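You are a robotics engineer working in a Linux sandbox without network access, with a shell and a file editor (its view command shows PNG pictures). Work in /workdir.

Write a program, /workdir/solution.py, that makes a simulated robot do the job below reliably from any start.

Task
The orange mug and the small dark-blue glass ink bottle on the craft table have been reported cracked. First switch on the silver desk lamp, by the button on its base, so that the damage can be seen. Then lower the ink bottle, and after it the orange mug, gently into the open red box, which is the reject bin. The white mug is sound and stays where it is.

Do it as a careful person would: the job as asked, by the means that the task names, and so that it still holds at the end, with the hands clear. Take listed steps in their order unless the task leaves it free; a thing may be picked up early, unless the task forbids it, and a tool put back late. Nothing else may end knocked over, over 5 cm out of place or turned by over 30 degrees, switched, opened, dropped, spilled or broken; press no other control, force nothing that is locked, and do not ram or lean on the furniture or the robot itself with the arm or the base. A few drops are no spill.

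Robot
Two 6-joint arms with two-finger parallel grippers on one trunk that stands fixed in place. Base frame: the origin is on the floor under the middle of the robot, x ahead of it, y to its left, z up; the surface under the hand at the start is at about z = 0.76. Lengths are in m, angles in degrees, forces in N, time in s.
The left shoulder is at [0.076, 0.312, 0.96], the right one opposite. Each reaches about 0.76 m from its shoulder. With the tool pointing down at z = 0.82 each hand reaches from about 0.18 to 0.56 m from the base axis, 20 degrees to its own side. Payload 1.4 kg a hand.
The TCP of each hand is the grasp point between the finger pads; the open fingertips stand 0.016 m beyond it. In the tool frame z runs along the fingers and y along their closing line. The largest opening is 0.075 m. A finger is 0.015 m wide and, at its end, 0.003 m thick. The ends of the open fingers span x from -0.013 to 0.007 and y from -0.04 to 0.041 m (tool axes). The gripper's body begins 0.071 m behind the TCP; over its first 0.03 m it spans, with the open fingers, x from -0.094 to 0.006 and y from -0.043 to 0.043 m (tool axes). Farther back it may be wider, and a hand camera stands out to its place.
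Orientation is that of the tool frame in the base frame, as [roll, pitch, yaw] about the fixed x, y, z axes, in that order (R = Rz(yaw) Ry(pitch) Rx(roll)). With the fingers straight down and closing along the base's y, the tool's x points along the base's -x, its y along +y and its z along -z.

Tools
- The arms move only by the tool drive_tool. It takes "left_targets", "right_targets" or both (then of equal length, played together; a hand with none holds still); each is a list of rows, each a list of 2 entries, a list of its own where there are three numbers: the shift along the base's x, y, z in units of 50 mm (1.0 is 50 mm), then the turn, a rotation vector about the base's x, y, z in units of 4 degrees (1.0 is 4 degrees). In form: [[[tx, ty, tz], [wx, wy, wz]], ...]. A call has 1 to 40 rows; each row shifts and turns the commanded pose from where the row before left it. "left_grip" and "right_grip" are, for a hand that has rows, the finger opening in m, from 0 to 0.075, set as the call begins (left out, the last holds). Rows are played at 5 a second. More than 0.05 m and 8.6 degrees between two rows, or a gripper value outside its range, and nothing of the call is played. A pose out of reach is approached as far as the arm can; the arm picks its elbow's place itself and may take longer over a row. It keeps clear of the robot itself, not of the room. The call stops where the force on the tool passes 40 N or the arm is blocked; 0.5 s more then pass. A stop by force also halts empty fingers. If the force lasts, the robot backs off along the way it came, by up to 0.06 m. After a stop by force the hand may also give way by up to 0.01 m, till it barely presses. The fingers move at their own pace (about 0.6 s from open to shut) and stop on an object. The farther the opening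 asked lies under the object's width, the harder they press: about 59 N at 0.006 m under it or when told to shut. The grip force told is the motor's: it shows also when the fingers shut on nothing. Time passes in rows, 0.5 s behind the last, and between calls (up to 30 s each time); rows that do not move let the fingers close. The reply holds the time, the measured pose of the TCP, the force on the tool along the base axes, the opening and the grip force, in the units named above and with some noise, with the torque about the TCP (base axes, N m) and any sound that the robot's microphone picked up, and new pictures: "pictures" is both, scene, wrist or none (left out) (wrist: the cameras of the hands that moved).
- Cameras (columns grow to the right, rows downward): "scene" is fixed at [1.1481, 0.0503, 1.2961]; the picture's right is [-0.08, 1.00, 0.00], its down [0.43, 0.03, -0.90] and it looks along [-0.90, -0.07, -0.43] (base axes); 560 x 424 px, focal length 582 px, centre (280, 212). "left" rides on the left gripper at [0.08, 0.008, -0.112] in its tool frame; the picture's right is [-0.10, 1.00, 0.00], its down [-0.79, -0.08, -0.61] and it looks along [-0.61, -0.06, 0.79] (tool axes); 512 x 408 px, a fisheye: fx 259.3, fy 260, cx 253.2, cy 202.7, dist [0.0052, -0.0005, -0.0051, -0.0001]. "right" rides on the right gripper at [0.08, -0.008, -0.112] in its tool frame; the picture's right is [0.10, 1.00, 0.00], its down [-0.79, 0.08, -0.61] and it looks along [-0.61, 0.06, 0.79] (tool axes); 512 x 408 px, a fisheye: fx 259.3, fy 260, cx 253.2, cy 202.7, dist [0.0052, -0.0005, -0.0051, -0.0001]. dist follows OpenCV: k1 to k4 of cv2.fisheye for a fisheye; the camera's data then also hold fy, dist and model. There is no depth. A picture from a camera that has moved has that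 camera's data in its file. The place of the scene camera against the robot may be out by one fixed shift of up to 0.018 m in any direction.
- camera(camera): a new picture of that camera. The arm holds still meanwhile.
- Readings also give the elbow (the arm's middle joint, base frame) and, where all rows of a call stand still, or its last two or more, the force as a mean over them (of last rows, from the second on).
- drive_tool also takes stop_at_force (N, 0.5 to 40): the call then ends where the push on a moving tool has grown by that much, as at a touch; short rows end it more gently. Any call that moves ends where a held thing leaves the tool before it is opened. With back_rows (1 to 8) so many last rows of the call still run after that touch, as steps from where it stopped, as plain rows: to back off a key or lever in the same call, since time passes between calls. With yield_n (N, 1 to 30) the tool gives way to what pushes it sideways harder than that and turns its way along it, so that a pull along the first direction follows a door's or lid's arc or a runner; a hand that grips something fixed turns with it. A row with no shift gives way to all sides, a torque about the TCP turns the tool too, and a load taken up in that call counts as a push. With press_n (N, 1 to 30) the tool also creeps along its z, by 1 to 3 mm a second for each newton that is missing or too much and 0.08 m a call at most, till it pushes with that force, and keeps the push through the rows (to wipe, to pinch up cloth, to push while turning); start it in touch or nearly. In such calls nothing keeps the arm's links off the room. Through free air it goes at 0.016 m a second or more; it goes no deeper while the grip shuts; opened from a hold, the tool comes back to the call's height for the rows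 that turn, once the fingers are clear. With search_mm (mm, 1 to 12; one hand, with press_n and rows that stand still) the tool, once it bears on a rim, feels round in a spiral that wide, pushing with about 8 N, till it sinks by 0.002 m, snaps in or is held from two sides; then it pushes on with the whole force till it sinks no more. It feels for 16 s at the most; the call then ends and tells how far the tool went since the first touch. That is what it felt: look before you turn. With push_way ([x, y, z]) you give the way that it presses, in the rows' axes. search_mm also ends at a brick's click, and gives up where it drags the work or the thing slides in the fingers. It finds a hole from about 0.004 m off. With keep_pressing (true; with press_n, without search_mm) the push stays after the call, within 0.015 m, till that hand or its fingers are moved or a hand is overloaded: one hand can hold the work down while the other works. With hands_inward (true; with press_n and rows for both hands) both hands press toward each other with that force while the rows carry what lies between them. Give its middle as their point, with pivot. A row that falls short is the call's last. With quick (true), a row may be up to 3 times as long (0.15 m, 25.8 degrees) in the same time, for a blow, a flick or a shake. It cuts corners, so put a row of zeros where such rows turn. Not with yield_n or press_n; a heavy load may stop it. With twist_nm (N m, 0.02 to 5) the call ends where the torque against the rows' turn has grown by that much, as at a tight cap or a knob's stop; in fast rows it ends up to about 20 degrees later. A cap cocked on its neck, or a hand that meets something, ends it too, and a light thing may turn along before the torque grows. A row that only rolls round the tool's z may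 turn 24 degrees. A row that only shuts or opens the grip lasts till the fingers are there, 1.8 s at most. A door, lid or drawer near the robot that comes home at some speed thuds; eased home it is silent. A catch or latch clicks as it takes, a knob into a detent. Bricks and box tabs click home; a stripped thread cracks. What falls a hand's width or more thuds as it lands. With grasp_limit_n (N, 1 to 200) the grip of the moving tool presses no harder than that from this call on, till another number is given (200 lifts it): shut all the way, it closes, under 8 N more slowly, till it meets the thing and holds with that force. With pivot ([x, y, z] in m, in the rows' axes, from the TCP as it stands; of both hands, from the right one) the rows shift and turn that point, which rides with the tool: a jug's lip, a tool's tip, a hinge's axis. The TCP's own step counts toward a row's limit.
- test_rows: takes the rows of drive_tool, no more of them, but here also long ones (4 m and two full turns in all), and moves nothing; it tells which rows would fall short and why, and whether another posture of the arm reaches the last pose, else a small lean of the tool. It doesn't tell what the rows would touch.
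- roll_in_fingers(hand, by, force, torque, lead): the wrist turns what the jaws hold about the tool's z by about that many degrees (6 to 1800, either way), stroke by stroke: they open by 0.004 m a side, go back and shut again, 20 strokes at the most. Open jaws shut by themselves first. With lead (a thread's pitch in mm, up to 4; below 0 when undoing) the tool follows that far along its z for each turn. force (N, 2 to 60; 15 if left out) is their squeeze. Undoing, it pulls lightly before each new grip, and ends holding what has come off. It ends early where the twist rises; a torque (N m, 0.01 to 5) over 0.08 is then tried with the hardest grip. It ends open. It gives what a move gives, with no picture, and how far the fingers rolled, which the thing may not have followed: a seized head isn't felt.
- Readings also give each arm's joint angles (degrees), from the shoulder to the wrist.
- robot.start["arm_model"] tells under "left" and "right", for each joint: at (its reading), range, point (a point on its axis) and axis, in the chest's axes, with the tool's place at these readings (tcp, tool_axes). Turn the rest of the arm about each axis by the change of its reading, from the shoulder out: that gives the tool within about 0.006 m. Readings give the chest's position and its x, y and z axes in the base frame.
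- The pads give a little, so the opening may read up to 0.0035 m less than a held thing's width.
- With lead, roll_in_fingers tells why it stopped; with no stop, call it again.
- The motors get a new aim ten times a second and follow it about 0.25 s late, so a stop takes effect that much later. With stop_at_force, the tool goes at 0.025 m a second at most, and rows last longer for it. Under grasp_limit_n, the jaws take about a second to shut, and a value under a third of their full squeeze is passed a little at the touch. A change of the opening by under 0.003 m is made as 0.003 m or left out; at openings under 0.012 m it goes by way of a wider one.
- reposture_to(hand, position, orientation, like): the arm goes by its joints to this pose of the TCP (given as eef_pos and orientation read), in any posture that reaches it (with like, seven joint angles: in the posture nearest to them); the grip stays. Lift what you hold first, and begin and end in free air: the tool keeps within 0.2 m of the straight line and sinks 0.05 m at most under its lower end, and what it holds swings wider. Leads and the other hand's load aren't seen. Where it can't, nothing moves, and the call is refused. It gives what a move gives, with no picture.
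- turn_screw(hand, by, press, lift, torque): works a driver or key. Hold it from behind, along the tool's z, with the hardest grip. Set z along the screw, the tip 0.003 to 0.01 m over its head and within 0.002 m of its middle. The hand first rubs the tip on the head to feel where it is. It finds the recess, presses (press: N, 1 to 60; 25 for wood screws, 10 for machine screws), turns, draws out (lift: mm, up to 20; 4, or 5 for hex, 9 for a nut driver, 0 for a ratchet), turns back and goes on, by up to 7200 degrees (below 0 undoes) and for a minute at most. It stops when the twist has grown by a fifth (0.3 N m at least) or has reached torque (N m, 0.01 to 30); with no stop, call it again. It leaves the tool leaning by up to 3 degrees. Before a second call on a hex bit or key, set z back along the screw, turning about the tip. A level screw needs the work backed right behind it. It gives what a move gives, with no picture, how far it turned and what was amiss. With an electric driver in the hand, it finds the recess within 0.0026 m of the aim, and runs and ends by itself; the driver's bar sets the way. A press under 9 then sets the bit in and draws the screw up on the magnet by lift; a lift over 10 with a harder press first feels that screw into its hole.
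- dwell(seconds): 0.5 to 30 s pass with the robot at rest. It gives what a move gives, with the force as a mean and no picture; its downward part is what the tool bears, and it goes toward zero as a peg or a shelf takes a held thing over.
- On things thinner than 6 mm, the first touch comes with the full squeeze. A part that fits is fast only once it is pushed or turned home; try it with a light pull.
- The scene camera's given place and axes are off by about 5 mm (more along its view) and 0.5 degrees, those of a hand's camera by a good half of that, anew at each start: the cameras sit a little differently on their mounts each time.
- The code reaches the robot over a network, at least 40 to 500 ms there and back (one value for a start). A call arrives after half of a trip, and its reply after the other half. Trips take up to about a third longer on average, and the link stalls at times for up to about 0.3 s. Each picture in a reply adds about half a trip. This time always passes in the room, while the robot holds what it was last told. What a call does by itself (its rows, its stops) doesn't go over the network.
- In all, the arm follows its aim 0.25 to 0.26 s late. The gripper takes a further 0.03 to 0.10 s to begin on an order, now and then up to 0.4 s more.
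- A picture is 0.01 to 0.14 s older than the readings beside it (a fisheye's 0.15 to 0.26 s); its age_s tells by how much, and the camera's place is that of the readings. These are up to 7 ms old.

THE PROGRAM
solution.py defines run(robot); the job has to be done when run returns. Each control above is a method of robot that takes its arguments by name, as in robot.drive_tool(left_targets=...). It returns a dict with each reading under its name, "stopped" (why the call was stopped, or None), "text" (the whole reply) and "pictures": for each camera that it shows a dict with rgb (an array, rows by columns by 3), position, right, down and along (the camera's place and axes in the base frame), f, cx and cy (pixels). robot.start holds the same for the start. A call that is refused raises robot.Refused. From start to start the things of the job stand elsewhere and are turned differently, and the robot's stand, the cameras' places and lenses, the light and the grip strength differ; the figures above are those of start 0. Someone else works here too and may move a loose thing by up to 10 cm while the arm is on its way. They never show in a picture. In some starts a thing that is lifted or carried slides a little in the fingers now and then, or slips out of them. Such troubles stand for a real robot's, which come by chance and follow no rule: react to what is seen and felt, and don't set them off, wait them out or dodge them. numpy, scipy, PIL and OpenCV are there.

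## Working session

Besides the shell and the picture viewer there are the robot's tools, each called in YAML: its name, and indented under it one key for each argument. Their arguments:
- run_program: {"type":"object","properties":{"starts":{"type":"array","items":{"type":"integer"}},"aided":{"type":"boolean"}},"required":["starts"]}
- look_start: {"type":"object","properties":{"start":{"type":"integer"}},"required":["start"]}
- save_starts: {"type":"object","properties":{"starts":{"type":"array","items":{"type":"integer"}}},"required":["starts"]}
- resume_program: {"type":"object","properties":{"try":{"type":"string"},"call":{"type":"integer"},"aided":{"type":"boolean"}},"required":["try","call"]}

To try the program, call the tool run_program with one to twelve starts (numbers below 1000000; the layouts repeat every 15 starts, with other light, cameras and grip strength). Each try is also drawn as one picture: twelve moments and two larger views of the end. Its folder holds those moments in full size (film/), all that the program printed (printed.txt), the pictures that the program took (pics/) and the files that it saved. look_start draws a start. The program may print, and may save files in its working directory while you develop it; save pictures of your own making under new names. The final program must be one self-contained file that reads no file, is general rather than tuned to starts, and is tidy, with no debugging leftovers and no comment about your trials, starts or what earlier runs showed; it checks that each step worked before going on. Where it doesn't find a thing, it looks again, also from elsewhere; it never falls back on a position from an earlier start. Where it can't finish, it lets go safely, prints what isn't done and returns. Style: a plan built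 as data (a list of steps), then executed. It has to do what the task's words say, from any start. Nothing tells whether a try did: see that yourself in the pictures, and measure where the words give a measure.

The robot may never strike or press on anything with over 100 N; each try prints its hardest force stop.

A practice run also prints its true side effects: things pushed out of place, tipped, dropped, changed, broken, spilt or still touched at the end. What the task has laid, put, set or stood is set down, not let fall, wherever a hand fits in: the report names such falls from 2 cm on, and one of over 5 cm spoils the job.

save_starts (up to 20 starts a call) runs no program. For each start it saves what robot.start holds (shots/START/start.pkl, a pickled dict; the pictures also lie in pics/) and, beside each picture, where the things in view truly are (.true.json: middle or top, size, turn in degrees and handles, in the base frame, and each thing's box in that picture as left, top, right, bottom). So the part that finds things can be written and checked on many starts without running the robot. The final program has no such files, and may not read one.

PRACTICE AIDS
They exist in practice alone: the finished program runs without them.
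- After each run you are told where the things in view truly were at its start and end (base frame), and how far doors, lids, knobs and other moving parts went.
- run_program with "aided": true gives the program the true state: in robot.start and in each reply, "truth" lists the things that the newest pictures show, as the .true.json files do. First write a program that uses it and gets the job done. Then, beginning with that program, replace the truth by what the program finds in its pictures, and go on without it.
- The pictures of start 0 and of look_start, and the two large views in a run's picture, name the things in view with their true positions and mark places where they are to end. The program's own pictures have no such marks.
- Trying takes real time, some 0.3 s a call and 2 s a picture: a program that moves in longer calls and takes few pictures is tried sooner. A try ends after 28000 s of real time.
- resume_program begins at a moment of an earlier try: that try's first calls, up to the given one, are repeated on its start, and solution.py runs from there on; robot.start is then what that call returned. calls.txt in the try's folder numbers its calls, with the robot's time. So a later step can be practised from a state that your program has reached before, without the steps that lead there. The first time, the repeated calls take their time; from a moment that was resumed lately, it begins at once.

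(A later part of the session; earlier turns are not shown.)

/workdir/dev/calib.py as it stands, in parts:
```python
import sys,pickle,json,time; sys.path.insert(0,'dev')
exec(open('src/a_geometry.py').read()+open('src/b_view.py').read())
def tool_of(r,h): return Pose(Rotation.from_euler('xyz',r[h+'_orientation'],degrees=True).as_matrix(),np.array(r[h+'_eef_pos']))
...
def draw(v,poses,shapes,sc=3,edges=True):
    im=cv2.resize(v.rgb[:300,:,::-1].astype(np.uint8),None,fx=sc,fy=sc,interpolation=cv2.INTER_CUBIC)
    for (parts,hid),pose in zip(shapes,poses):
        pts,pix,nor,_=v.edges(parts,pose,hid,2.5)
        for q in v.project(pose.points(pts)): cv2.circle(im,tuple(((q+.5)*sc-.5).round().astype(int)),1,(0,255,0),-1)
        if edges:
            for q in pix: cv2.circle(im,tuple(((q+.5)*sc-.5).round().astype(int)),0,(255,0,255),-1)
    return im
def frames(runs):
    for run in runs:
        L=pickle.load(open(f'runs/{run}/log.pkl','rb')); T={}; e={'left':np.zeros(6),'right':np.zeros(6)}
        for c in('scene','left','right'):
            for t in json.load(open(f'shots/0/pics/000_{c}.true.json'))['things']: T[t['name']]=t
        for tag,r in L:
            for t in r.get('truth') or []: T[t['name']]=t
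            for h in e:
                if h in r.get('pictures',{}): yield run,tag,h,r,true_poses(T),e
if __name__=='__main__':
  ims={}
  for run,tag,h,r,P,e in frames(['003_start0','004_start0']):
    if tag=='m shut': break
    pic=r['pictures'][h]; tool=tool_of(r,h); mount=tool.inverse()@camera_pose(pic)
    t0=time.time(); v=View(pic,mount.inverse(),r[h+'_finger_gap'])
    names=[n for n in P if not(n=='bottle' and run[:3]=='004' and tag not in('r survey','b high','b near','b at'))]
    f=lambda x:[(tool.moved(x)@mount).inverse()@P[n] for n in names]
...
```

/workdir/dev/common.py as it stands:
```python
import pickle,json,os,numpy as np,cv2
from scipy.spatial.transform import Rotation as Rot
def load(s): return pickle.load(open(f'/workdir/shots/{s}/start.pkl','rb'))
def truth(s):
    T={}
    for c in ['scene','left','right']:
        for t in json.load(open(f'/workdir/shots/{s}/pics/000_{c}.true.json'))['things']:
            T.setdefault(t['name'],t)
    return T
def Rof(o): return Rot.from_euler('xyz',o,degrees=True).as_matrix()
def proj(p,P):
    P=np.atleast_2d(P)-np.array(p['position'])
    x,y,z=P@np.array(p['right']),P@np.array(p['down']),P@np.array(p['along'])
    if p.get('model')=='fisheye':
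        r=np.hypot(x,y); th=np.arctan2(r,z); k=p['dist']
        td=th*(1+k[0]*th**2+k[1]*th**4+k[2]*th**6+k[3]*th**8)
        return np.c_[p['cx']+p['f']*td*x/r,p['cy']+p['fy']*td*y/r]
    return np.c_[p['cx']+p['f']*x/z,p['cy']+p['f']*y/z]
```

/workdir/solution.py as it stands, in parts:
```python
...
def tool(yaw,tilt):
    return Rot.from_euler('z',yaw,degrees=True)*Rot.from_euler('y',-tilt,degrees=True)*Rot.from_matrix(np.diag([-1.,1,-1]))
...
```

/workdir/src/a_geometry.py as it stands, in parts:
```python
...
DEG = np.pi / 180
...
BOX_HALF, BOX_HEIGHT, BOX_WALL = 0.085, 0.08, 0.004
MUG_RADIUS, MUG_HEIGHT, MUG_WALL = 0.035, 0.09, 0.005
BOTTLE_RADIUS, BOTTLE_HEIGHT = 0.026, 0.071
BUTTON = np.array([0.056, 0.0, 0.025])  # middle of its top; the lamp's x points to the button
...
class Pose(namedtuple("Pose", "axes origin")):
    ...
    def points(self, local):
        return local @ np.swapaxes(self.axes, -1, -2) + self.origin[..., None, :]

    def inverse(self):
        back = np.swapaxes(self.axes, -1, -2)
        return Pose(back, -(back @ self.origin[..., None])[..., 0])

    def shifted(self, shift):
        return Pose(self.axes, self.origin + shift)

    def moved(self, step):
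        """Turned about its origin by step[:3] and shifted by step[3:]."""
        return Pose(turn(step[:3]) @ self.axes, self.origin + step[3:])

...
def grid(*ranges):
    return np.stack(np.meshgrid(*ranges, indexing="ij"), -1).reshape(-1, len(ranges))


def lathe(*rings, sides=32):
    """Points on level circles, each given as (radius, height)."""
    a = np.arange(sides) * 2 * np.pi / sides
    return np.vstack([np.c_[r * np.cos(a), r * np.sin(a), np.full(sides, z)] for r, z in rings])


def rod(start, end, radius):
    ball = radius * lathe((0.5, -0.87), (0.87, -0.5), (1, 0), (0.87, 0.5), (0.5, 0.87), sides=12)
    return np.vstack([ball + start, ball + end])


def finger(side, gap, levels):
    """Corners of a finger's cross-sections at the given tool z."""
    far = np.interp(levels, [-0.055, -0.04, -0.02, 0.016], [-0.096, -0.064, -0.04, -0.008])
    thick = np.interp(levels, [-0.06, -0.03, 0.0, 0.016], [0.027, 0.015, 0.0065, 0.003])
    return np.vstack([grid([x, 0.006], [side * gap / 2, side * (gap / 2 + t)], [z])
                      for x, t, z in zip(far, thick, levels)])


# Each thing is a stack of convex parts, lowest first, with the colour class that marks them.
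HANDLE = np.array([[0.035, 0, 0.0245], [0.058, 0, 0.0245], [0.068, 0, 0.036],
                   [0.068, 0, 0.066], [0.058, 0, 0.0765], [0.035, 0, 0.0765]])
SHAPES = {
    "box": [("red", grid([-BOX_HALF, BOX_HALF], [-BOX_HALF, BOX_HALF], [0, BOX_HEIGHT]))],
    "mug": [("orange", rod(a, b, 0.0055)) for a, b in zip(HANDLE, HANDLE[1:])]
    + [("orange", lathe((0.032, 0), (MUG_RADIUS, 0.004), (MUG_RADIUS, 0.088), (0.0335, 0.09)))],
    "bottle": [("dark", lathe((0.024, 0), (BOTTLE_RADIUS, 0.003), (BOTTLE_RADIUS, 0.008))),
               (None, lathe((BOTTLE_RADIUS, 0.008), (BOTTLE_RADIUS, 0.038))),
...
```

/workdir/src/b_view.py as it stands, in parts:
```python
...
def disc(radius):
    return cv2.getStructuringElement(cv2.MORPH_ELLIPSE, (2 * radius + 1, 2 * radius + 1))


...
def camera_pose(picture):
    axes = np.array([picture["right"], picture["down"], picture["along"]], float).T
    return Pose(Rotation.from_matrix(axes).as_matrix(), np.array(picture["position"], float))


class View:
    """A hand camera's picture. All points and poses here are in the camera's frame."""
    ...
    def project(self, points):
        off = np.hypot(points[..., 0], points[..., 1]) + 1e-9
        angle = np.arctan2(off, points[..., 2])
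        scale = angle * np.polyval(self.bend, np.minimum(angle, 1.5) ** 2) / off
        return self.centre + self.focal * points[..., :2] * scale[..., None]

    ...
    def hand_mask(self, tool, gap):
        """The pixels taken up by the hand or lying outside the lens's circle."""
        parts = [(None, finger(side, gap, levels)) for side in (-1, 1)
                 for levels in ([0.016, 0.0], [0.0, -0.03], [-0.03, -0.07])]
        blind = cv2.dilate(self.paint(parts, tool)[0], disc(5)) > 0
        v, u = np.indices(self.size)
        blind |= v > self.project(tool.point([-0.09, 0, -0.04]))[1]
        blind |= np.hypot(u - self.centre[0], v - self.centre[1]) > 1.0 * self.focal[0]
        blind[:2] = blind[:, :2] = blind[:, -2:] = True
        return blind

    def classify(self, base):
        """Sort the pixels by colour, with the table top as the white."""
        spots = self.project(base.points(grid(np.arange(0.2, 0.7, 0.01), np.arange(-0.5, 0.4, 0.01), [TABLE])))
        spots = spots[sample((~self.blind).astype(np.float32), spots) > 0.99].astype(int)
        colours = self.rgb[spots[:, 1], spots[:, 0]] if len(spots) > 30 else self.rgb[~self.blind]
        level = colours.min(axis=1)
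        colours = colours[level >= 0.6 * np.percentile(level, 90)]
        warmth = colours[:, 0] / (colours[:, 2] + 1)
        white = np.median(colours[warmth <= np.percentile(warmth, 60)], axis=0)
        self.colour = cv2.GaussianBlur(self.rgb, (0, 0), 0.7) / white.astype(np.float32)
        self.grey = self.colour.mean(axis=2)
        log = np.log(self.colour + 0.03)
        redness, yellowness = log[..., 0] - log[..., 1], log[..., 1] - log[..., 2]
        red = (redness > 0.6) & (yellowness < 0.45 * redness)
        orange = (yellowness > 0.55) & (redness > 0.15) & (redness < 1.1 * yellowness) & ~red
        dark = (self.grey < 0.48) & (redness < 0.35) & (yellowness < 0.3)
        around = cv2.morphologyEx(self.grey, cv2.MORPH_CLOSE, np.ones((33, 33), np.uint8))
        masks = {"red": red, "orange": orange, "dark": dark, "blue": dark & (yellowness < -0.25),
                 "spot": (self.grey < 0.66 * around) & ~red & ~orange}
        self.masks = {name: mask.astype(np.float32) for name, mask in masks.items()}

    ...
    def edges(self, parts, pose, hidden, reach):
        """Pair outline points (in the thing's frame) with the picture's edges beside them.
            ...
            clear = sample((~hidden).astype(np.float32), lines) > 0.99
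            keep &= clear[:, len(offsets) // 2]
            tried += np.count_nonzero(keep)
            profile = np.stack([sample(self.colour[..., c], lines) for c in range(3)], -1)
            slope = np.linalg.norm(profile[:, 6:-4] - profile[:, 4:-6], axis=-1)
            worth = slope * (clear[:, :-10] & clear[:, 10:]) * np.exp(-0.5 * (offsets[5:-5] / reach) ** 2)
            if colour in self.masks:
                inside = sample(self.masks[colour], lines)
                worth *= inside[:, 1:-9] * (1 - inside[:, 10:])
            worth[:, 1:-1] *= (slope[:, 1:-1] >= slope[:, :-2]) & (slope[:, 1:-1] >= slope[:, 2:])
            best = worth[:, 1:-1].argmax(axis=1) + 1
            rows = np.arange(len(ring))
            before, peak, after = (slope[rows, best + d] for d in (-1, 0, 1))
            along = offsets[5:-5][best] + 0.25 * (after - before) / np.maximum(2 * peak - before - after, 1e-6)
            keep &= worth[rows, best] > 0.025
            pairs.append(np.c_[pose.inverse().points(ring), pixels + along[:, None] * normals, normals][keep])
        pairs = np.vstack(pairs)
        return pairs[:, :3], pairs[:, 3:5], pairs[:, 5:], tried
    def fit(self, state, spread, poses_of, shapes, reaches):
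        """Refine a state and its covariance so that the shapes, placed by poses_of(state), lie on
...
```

View /workdir/dev/g.png

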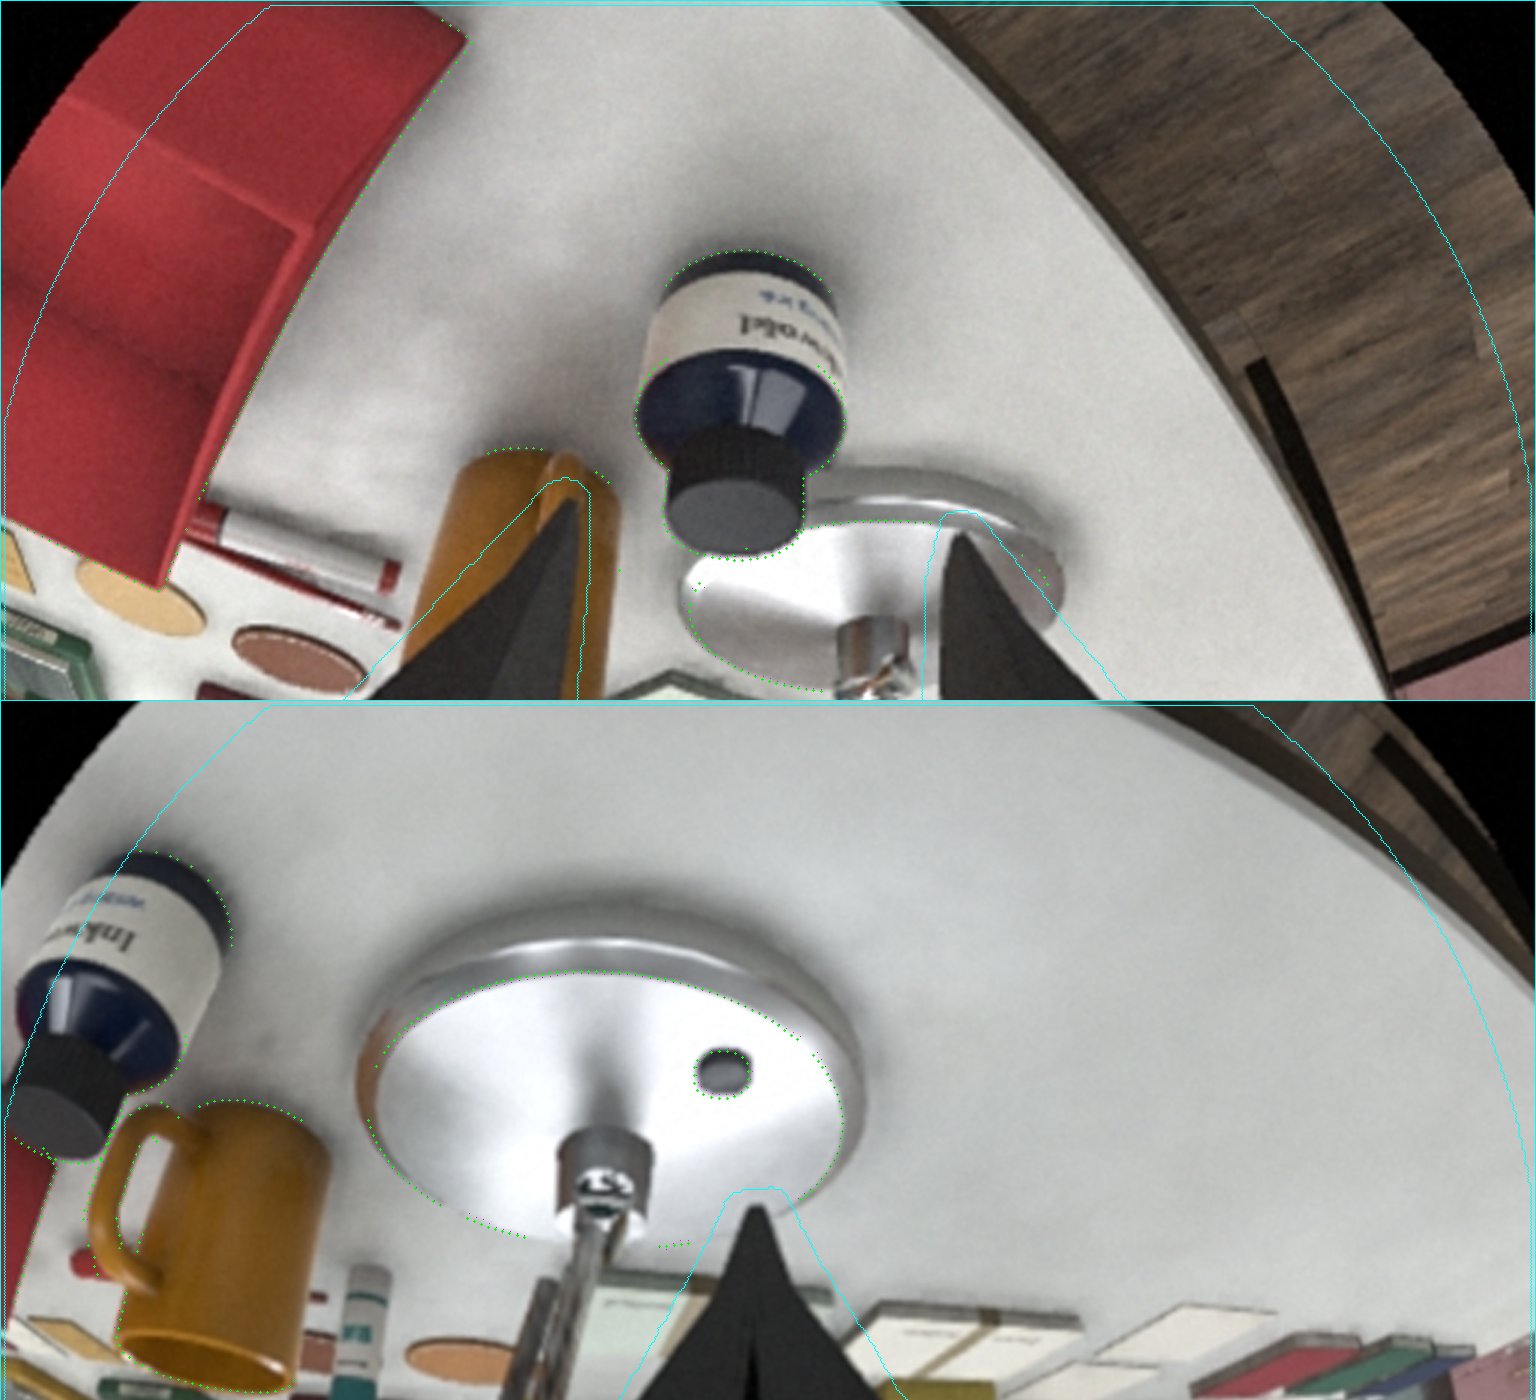

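```bash
cd /workdir; python3 - <<'E'
s=open('src/b_view.py').read()
s=s.replace("""        dark = (self.grey""","""        sheen = (yellowness > 0.27) & (redness > 0.1) & ~red
        orange |= sheen & (cv2.dilate(orange.astype(np.uint8), disc(4)) > 0)
        dark = (self.grey""").replace("> 1.0 * self.focal[0]","> 1.05 * self.focal[0]")
open('src/b_view.py','w').write(s)
E
cat > dev/dims.py <<'E'
import sys; sys.path.insert(0,'dev')
from calib import *
D=dict(mr=.035,mb=.032,mbz=.004,mt=.0335,mtz=.088,h0=.0245,h1=.0765,hx=.068,hc=.010,hr=.0055,hz=.011,
 br=.026,bf=.024,bfz=.003,l0=.008,l1=.040,s1=.042,sr=.014,sz=.055,lr=.016,lz=.071,dr=.078,dz=.018,ur=.0075,uh=.005,bh=.085,bz=.08)
def shapes_of(d):
    g=type('o',(),d)
    H=np.array([[.035,0,g.h0],[g.hx-g.hc,0,g.h0],[g.hx,0,g.h0+g.hz],[g.hx,0,g.h1-g.hz],[g.hx-g.hc,0,g.h1],[.035,0,g.h1]])
    return {"box":[("red",grid([-g.bh,g.bh],[-g.bh,g.bh],[0,g.bz]))],
    "mug":[("orange",rod(a,b,g.hr)) for a,b in zip(H,H[1:])]+[("orange",lathe((g.mb,0),(g.mr,g.mbz),(g.mr,g.mtz),(g.mt,.09)))],
    "bottle":[("dark",lathe((g.bf,0),(g.br,g.bfz),(g.br,g.l0))),(None,lathe((g.br,g.l0),(g.br,g.l1))),("dark",lathe((g.br,g.l1),(g.br,g.s1),(g.sr,g.sz))),("dark",lathe((g.lr,.055),(g.lr,g.lz)))],
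    "lamp":[("metal",lathe((g.dr,g.dz),sides=64)),("spot",lathe((g.ur,-g.uh),(g.ur,0))+BUTTON),(None,lathe((.017,.025),(.02,.07)))]}
F=[]
E0={'right':np.r_[np.array([1.3,-2,.5])*DEG,-.007,.002,.004],'left':np.r_[np.array([-1.3,-1.6,-1.3])*DEG,-.007,-.001,.002]}
for run,tag,h,r,P,e in frames(['003_start0','004_start0']):
    if tag=='m near': break
    if tag in('b lift','b shut','l press','b down'): continue
    pic=r['pictures'][h]; tool=tool_of(r,h); mount=tool.inverse()@camera_pose(pic); v=View(pic,mount.inverse(),r[h+'_finger_gap'])
    names=[n for n in P if not(n=='bottle' and run[:3]=='004' and tag not in('r survey','b high','b near','b at'))]
    F.append(dict(v=v,tool=tool,mount=mount,P=P,names=names,x=E0[h].copy(),tag=tag))
def poses(f,x): return [(f['tool'].moved(x)@f['mount']).inverse()@f['P'][n] for n in f['names']]
def refit(S,reaches):
    for f in F: f['x'],_,f['met']=f['v'].fit(f['x'],np.diag([.02]*3+[.005]*3)**2,lambda x:poses(f,x),[(S[n],f['v'].blind) for n in f['names']],reaches)
def cost(S,n):
    c=0;T=0
    for f in F:
        if n not in f['names']: continue
        p=poses(f,f['x'])[f['names'].index(n)]; pts,pix,nor,t=f['v'].edges(S[n],p,f['v'].blind,3)
        m=np.sum((f['v'].project(p.points(pts))-pix)*nor,1); c+=np.exp(-m**2/1.0).sum(); T+=t
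    return c/T
own={k:'mug' if k[0] in'mh' else 'lamp' if k[0] in'du' else 'box' if k in('bh','bz') else 'bottle' for k in D}
refit(shapes_of(D),[8,5,3,2])
for it in range(5):
    for k in D:
        if k in('bh','bz','l0'): continue
        vals=D[k]+np.array([-.0015,-.0005,0,.0005,.0015]); cs=[cost(shapes_of({**D,k:x}),own[k]) for x in vals]; cs[2]+=0.002; D[k]=float(vals[np.argmax(cs)])
    refit(shapes_of(D),[3,2]); print({k:round(x,4) for k,x in D.items()},{n:round(cost(shapes_of(D),n),3) for n in SHAPES},flush=True)
for f in F: print(f['tag'],(f['x'][:3]/DEG).round(1),(f['x'][3:]*1000).round(1),np.round(f['met'],2))
S=shapes_of(D); ims={f['tag']:draw(f['v'],poses(f,f['x']),[(S[n],f['v'].blind) for n in f['names']]) for f in F}
cv2.imwrite('dev/g.png',np.vstack([ims['b at'][200:800,:1100],ims['l over'][100:800,:1100]]))
E
python3 dev/dims.py
```

```text
{'mr': 0.0345, 'mb': 0.0305, 'mbz': 0.0035, 'mt': 0.0335, 'mtz': 0.0885, 'h0': 0.025, 'h1': 0.075, 'hx': 0.0675, 'hc': 0.0095, 'hr': 0.0055, 'hz': 0.011, 'br': 0.0255, 'bf': 0.0245, 'bfz': 0.0015, 'l0': 0.008, 'l1': 0.04, 's1': 0.042, 'sr': 0.0135, 'sz': 0.055, 'lr': 0.0155, 'lz': 0.0705, 'dr': 0.0775, 'dz': 0.018, 'ur': 0.0075, 'uh': 0.0065, 'bh': 0.085, 'bz': 0.08} {'box': np.float64(0.813), 'mug': np.float64(0.552), 'bottle': np.float64(0.727), 'lamp': np.float64(0.596)}
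{'mr': 0.034, 'mb': 0.0305, 'mbz': 0.0035, 'mt': 0.0335, 'mtz': 0.0885, 'h0': 0.025, 'h1': 0.075, 'hx': 0.067, 'hc': 0.0095, 'hr': 0.0055, 'hz': 0.011, 'br': 0.0255, 'bf': 0.023, 'bfz': 0.002, 'l0': 0.008, 'l1': 0.04, 's1': 0.042, 'sr': 0.0135, 'sz': 0.055, 'lr': 0.0155, 'lz': 0.07, 'dr': 0.0775, 'dz': 0.018, 'ur': 0.0075, 'uh': 0.0065, 'bh': 0.085, 'bz': 0.08} {'box': np.float64(0.818), 'mug': np.float64(0.57), 'bottle': np.float64(0.752), 'lamp': np.float64(0.614)}
{'mr': 0.034, 'mb': 0.0305, 'mbz': 0.003, 'mt': 0.0335, 'mtz': 0.0885, 'h0': 0.025, 'h1': 0.075, 'hx': 0.067, 'hc': 0.0095, 'hr': 0.0055, 'hz': 0.011, 'br': 0.0255, 'bf': 0.023, 'bfz': 0.002, 'l0': 0.008, 'l1': 0.04, 's1': 0.042, 'sr': 0.0135, 'sz': 0.055, 'lr': 0.0155, 'lz': 0.07, 'dr': 0.0775, 'dz': 0.018, 'ur': 0.0075, 'uh': 0.0065, 'bh': 0.085, 'bz': 0.08} {'box': np.float64(0.817), 'mug': np.float64(0.575), 'bottle': np.float64(0.75), 'lamp': np.float64(0.617)}
{'mr': 0.034, 'mb': 0.0305, 'mbz': 0.003, 'mt': 0.035, 'mtz': 0.0885, 'h0': 0.025, 'h1': 0.075, 'hx': 0.067, 'hc': 0.0095, 'hr': 0.0055, 'hz': 0.0115, 'br': 0.0255, 'bf': 0.023, 'bfz': 0.002, 'l0': 0.008, 'l1': 0.04, 's1': 0.042, 'sr': 0.0135, 'sz': 0.055, 'lr': 0.0155, 'lz': 0.07, 'dr': 0.0775, 'dz': 0.018, 'ur': 0.0075, 'uh': 0.0065, 'bh': 0.085, 'bz': 0.08} {'box': np.float64(0.817), 'mug': np.float64(0.588), 'bottle': np.float64(0.755), 'lamp': np.float64(0.611)}
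{'mr': 0.0335, 'mb': 0.0305, 'mbz': 0.0025, 'mt': 0.035, 'mtz': 0.0885, 'h0': 0.025, 'h1': 0.075, 'hx': 0.067, 'hc': 0.0095, 'hr': 0.0055, 'hz': 0.0115, 'br': 0.0255, 'bf': 0.023, 'bfz': 0.002, 'l0': 0.008, 'l1': 0.04, 's1': 0.042, 'sr': 0.0135, 'sz': 0.055, 'lr': 0.0155, 'lz': 0.07, 'dr': 0.0775, 'dz': 0.018, 'ur': 0.0075, 'uh': 0.0065, 'bh': 0.085, 'bz': 0.08} {'box': np.float64(0.815), 'mug': np.float64(0.605), 'bottle': np.float64(0.752), 'lamp': np.float64(0.611)}
r survey [ 1.3 -2.1  0.3] [-13.4   7.5   4.2] [0.98 1.   1.   0.89]
l survey [-1.4 -1.9 -1.3] [-7.2 -2.  -0.4] [0.98 0.85 0.9  0.93]
l near [-1.2 -1.8 -1.6] [-6.  -1.8  1.8] [0.61 0.85 0.83 0.86]
l over [-0.8 -2.2 -1.2] [-5.7 -2.   2.9] [0.   0.74 0.64 0.88]
l up [-0.8 -2.2 -1. ] [-6.  -0.6  2.7] [0.   0.73 0.73 0.75]
l back [-1.3 -2.2 -1.6] [-7.  -2.4  0.7] [0.98 0.97 0.88 0.86]
r survey [ 1.3 -2.1  0.3] [-13.3   7.6   4.4] [0.99 1.   1.   0.91]
b high [ 1.5 -2.2  0.4] [-8.2  2.6  1.2] [0.95 0.94 1.   0.83]
b near [ 1.6 -2.   0.6] [-8.1  2.5  1.7] [0.95 0.89 1.   0.67]
b at [ 1.8 -2.2  0.6] [-6.8  1.2  1.8] [0.92 0.49 0.71 0.35]
b over [ 1.2 -2.1  0.3] [-7.   2.   6.9] [0.85 0.91 0.7 ]
b in [ 1.4 -2.3  0.3] [-6.8  0.9  6.5] [0.99 0.33 0.78]
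b open [ 1.4 -2.1  0.7] [-7.2  1.1  6.4] [0.91 0.21 0.55]
b out [ 1.  -2.4  0.3] [-8.6  3.2  7.3] [0.93 0.94 0.68]
m high [ 1.6 -2.5  0.7] [-4.5  0.5  7.5] [0.88 0.68 0.84]
```

View /workdir/dev/g.png

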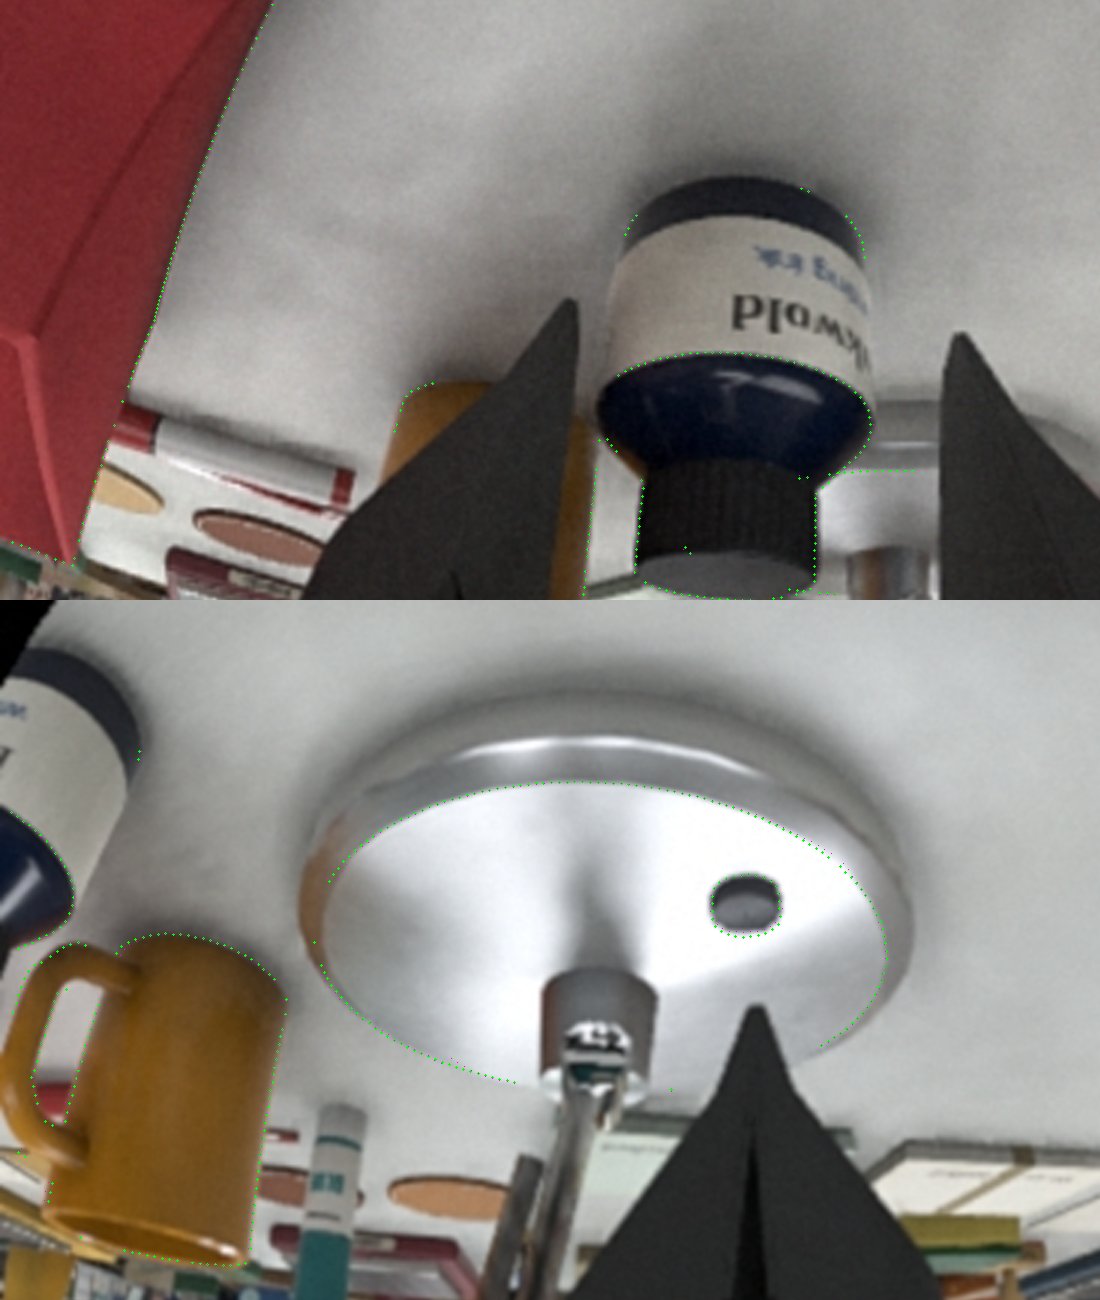

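```bash
cd /workdir; python3 - <<'E'
s=open('src/a_geometry.py').read()
a=s.index('HANDLE = np'); 
s=s[:a]+'''HANDLE = np.array([[0.035, 0, 0.025], [0.0575, 0, 0.025], [0.067, 0, 0.036],
                   [0.067, 0, 0.064], [0.0575, 0, 0.075], [0.035, 0, 0.075]])
SHAPES = {
    "box": [("red", grid([-BOX_HALF, BOX_HALF], [-BOX_HALF, BOX_HALF], [0, BOX_HEIGHT]))],
    "mug": [("orange", rod(a, b, 0.0055)) for a, b in zip(HANDLE, HANDLE[1:])]
    + [("orange", lathe((0.0305, 0), (0.0333, 0.003), (MUG_RADIUS, 0.089), (0.034, MUG_HEIGHT)))],
    "bottle": [("dark", lathe((0.023, 0), (BOTTLE_RADIUS, 0.002), (BOTTLE_RADIUS, 0.008))),
               (None, lathe((BOTTLE_RADIUS, 0.008), (BOTTLE_RADIUS, 0.04))),
               ("dark", lathe((BOTTLE_RADIUS, 0.04), (BOTTLE_RADIUS, 0.042), (0.0135, 0.055))),
               ("dark", lathe((0.0155, 0.055), (0.0155, BOTTLE_HEIGHT)))],
    "lamp": [("metal", lathe((0.0775, 0.018), sides=64)),
             ("spot", lathe((0.0075, -0.0065), (0.0075, 0)) + BUTTON),
             (None, lathe((0.017, 0.025), (0.02, 0.07)))],
}
'''
s=s.replace("0.026, 0.071","0.0255, 0.07")
open('src/a_geometry.py','w').write(s)
s=open('src/b_view.py').read()
s=s.replace("""                worth *= inside[:, 1:-9] * (1 - inside[:, 10:])
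""","""                grey = profile.mean(axis=-1)
                brighter = (grey[:, 10:] > 1.4 * grey[:, :-10] + 0.04) & (colour in ("dark", "spot"))
                worth *= inside[:, 1:-9] * np.maximum(1 - inside[:, 10:], brighter)
""").replace("self.grey < 0.48","self.grey < 0.45")
open('src/b_view.py','w').write(s)
E
cat > dev/stand.py <<'E'
import sys; sys.path.insert(0,'dev')
from common import *
def tri(obs):
    A=np.zeros((3,3)); b=np.zeros(3)
    for s,(u,v) in obs:
        p=load(s)['pictures']['scene']; d=p['along']+p['right']*(u-p['cx'])/p['f']+p['down']*(v-p['cy'])/p['f']; d/=np.linalg.norm(d)
        M=np.eye(3)-np.outer(d,d); A+=M; b+=M@p['position']
    return np.linalg.solve(A,b).round(3)
print('front right top',tri([(1,(57,189)),(3,(60,209)),(2,(58,333)),(5,(335,381)),(15,(47,194))]))
print('front right bottom',tri([(1,(59,224)),(3,(63,240)),(2,(60,375))]))
print('front left top',tri([(0,(540,208)),(6,(274,103)),(18,(382,178)),(16,(488,232))]))
E
python3 dev/stand.py
cat > dev/tips.py <<'E'
from calib import *
import os
out=[];ims=[]
for s in list(range(20))+[22,23,38]:
    if s==8: continue
    d=pickle.load(open(f'shots/{s}/start.pkl','rb'))
    for h in('left','right'):
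        pic=d['pictures'][h]; tool=(tool_of(d,h).inverse()@camera_pose(pic)).inverse(); v=View(pic,tool,0.075)
        parts=[('dark',finger(side,0.075,[0.016,0.0])) for side in(-1,1)]
        hid=np.zeros(v.size,bool); f=lambda x:[tool.shifted(x)]
        x,C,met=v.fit(np.zeros(3),np.eye(3)*0.003**2,f,[(parts,hid)],[8,5,3,2])
        print(s,h,(x*1000).round(1),(np.sqrt(np.diag(C))*1000).round(1),np.round(met,2),pic['f'],pic['cx'],pic['cy'],tool.inverse().origin.round(4)); out.append(x)
        if len(ims)<4: ims.append(draw(v,f(x),[(parts,hid)],6)[150*6:215*6,160*6:350*6])
print(np.mean(out,0)*1000,np.std(out,0)*1000); cv2.imwrite('dev/g.png',np.vstack(ims[:3]))
E
cd /workdir; PYTHONPATH=dev python3 dev/tips.py
```

```text
front right top [ 0.163 -0.43   0.871]
front right bottom [ 0.159 -0.436  0.81 ]
front left top [0.163 0.434 0.865]Traceback (most recent call last):
  File "/workdir/dev/tips.py", line 1, in <module>
    from calib import *
  File "/workdir/dev/calib.py", line 2, in <module>
    exec(open('src/a_geometry.py').read()+open('src/b_view.py').read())
    ~~~~^^^^^^^^^^^^^^^^^^^^^^^^^^^^^^^^^^^^^^^^^^^^^^^^^^^^^^^^^^^^^^^
  File "<string>", line 10, in <module>
ModuleNotFoundError: No module named 'cv2'
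```

View /workdir/dev/g.png

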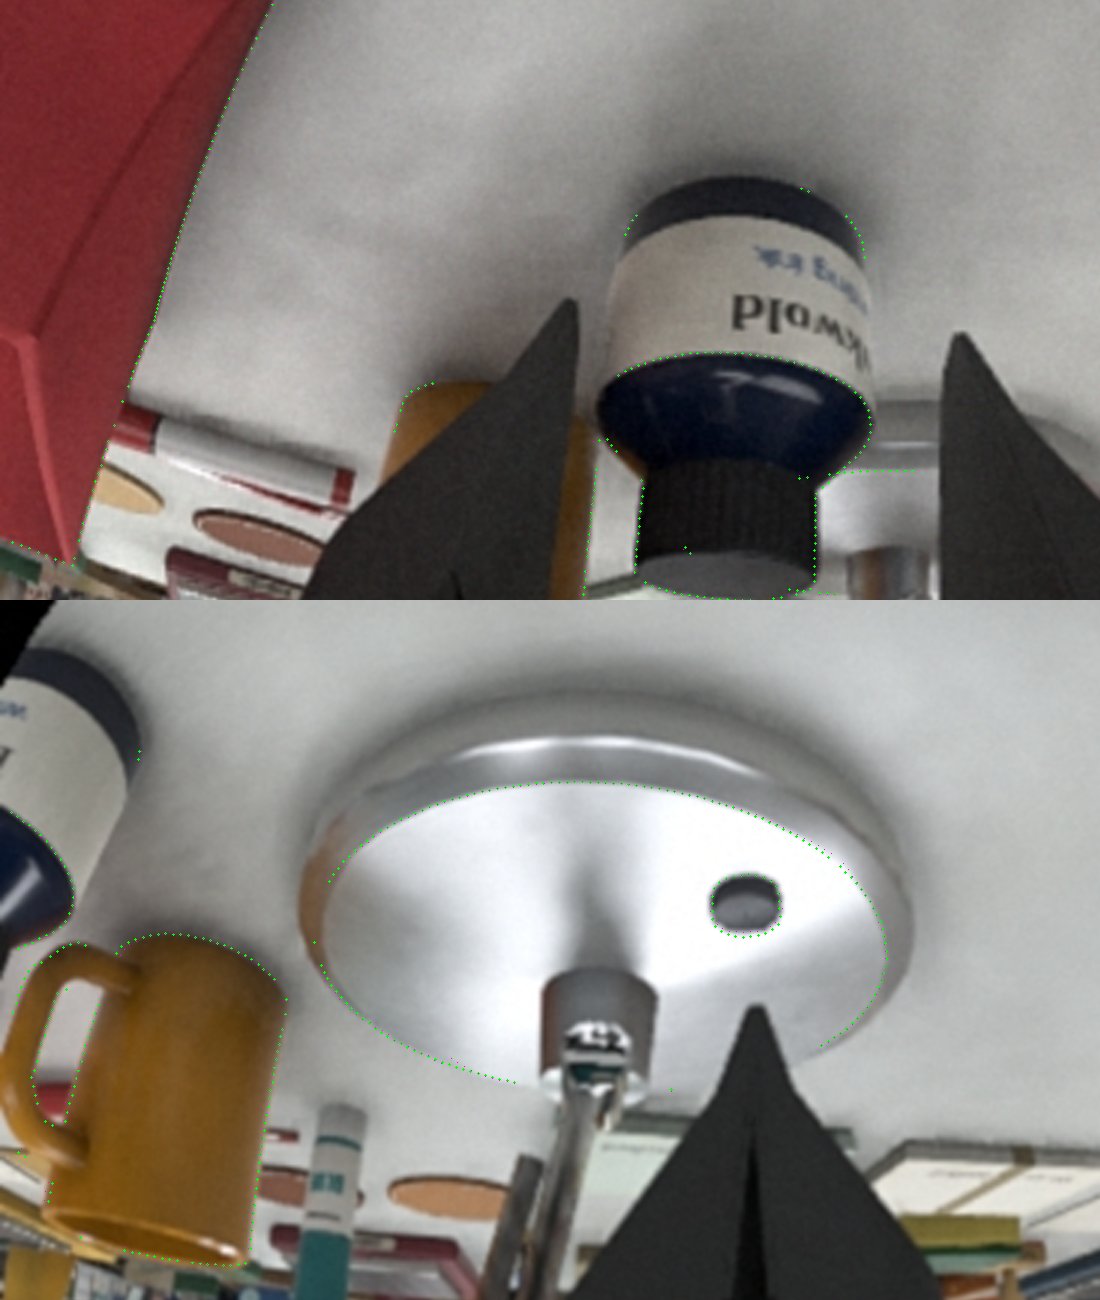

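```bash
cd /workdir; python3 dev/tips.py
```

```text
0 left [-0.3  1.1 -1.8] [0.2 0.4 0.6] [0.61] 259.3 253.2 202.7 [ 0.0802  0.0081 -0.1123]
0 right [0.2 1.4 2.4] [0.2 0.4 0.6] [0.63] 259.3 253.2 202.7 [ 0.0803 -0.0086 -0.1119]
1 left [-0.3  4.  -3.8] [0.2 0.3 0.7] [0.62] 259.3 253.2 202.7 [ 0.0799  0.0081 -0.1119]
1 right [ 1.2 -0.8 -6.5] [0.1 0.4 0.6] [0.59] 259.3 253.2 202.7 [ 0.0808 -0.008  -0.112 ]
2 left [-0.9 -0.9 -3.2] [0.2 0.3 0.6] [0.64] 259.3 253.2 202.7 [ 0.0803  0.0076 -0.1121]
2 right [-0.1  1.9 -1.7] [0.2 0.3 0.6] [0.64] 259.3 253.2 202.7 [ 0.0794 -0.0072 -0.1121]
3 left [-1.2  2.1  1.2] [0.2 0.4 0.7] [0.62] 259.3 253.2 202.7 [ 0.0797  0.0075 -0.1119]
3 right [-2.3  1.6 -6.2] [0.2 0.3 0.6] [0.62] 259.3 253.2 202.7 [ 0.0807 -0.0078 -0.1119]
4 left [-1.   3.8  0.8] [0.2 0.4 0.7] [0.63] 259.3 253.2 202.7 [ 0.0796  0.0075 -0.1122]
4 right [ 1.1  3.5 -4.2] [0.2 0.3 0.6] [0.61] 259.3 253.2 202.7 [ 0.0809 -0.0071 -0.112 ]
5 left [ 2.  -0.8 -1.9] [0.2 0.4 0.6] [0.61] 259.3 253.2 202.7 [ 0.08    0.0083 -0.1122]
5 right [ 1.3 -1.8 -5.7] [0.2 0.3 0.6] [0.65] 259.3 253.2 202.7 [ 0.0804 -0.0085 -0.1119]
6 left [ 1.9  0.2 -4.2] [0.2 0.4 0.6] [0.63] 259.3 253.2 202.7 [ 0.0803  0.0072 -0.1122]
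6 right [ 3.3  0.9 -0.8] [0.1 0.5 0.5] [0.39] 259.3 253.2 202.7 [ 0.0794 -0.0078 -0.1119]
7 left [-0.4  4.8 -3.6] [0.2 0.3 0.7] [0.65] 259.3 253.2 202.7 [ 0.0802  0.0077 -0.1124]
7 right [-0.1  2.  -3.3] [0.2 0.3 0.6] [0.59] 259.3 253.2 202.7 [ 0.0794 -0.0073 -0.1119]
9 left [-1.6  2.7 -0.7] [0.2 0.3 0.7] [0.66] 259.3 253.2 202.7 [ 0.0801  0.0083 -0.1122]
9 right [-1.5  1.5 -6.8] [0.2 0.4 0.6] [0.55] 259.3 253.2 202.7 [ 0.08   -0.0086 -0.1119]
10 left [-0.7  2.3 -0.7] [0.2 0.4 0.6] [0.62] 259.3 253.2 202.7 [ 0.0795  0.008  -0.1121]
10 right [ 0.4 -1.4 -7. ] [0.2 0.4 0.6] [0.49] 259.3 253.2 202.7 [ 0.0811 -0.0081 -0.1122]
11 left [-2.2 -1.5 -5.7] [0.2 0.3 0.6] [0.62] 259.3 253.2 202.7 [ 0.0804  0.0078 -0.1122]
11 right [ 0.6 -1.1 -2.5] [0.2 0.3 0.6] [0.63] 259.3 253.2 202.7 [ 0.0805 -0.0068 -0.1118]
12 left [ 0.  -0.5 -2.3] [0.2 0.3 0.7] [0.63] 259.3 253.2 202.7 [ 0.0805  0.0077 -0.1126]
12 right [2.1 1.3 1.5] [0.2 0.4 0.6] [0.59] 259.3 253.2 202.7 [ 0.079  -0.0085 -0.1119]
13 left [-2.5  0.1 -1.2] [0.2 0.4 0.7] [0.62] 259.3 253.2 202.7 [ 0.0799  0.0082 -0.1122]
13 right [-1.2 -0.9 -4.2] [0.2 0.4 0.6] [0.52] 259.3 253.2 202.7 [ 0.0807 -0.0079 -0.112 ]
14 left [-0.3  3.4  4.2] [0.2 0.4 0.7] [0.67] 259.3 253.2 202.7 [ 0.0806  0.0082 -0.1124]
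14 right [0.3 2.5 5.5] [0.2 0.4 0.7] [0.63] 259.3 253.2 202.7 [ 0.0789 -0.008  -0.1117]
15 left [-2.   1.8 -2.4] [0.2 0.4 0.7] [0.61] 259.3 253.2 202.7 [ 0.08    0.0073 -0.1123]
15 right [ 1.8  3.2 -6. ] [0.2 0.3 0.6] [0.58] 259.3 253.2 202.7 [ 0.0796 -0.0071 -0.112 ]
16 left [ 0.8  4.7 -4.5] [0.2 0.3 0.6] [0.66] 259.3 253.2 202.7 [ 0.0801  0.0081 -0.1124]
16 right [ 0.   0.5 -1.6] [0.2 0.4 0.6] [0.62] 259.3 253.2 202.7 [ 0.0792 -0.0088 -0.1119]
17 left [-1.9  4.8 -4.3] [0.2 0.3 0.6] [0.64] 259.3 253.2 202.7 [ 0.0798  0.0079 -0.1126]
17 right [-1.1  1.8 -1.9] [0.2 0.4 0.6] [0.65] 259.3 253.2 202.7 [ 0.0811 -0.0081 -0.1121]
18 left [0.7 4.2 1.2] [0.2 0.4 0.7] [0.62] 259.3 253.2 202.7 [ 0.0803  0.0083 -0.1122]
18 right [-4.  -0.1 -3.5] [0.2 0.4 0.6] [0.62] 259.3 253.2 202.7 [ 0.0796 -0.0087 -0.112 ]
19 left [0.2 1.5 3. ] [0.3 0.4 1.2] [0.35] 259.3 253.2 202.7 [ 0.0799  0.0076 -0.1121]
19 right [ 2.3  0.8 -4.4] [0.2 0.4 0.6] [0.6] 259.3 253.2 202.7 [ 0.0802 -0.0073 -0.112 ]
22 left [-0.1  1.3 -0.5] [0.2 0.3 0.7] [0.64] 259.3 253.2 202.7 [ 0.0804  0.0084 -0.1123]
22 right [ 1.6  0.8 -6.1] [0.2 0.3 0.6] [0.6] 259.3 253.2 202.7 [ 0.0799 -0.009  -0.1121]
23 left [1.6 2.7 0.8] [0.2 0.4 0.7] [0.64] 259.3 253.2 202.7 [ 0.08    0.0082 -0.1127]
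23 right [-2.8  3.7 -2.5] [0.2 0.4 0.6] [0.53] 259.3 253.2 202.7 [ 0.0803 -0.009  -0.112 ]
38 left [-0.2  5.  -0.5] [0.2 0.4 0.7] [0.64] 259.3 253.2 202.7 [ 0.0797  0.0076 -0.1124]
38 right [ 0.   2.4 -0.5] [0.2 0.4 0.6] [0.47] 259.3 253.2 202.7 [ 0.0799 -0.0073 -0.1118]
[-0.11531285  1.60277239 -2.17751399] [1.52578165 1.87037145 2.96957288]
```

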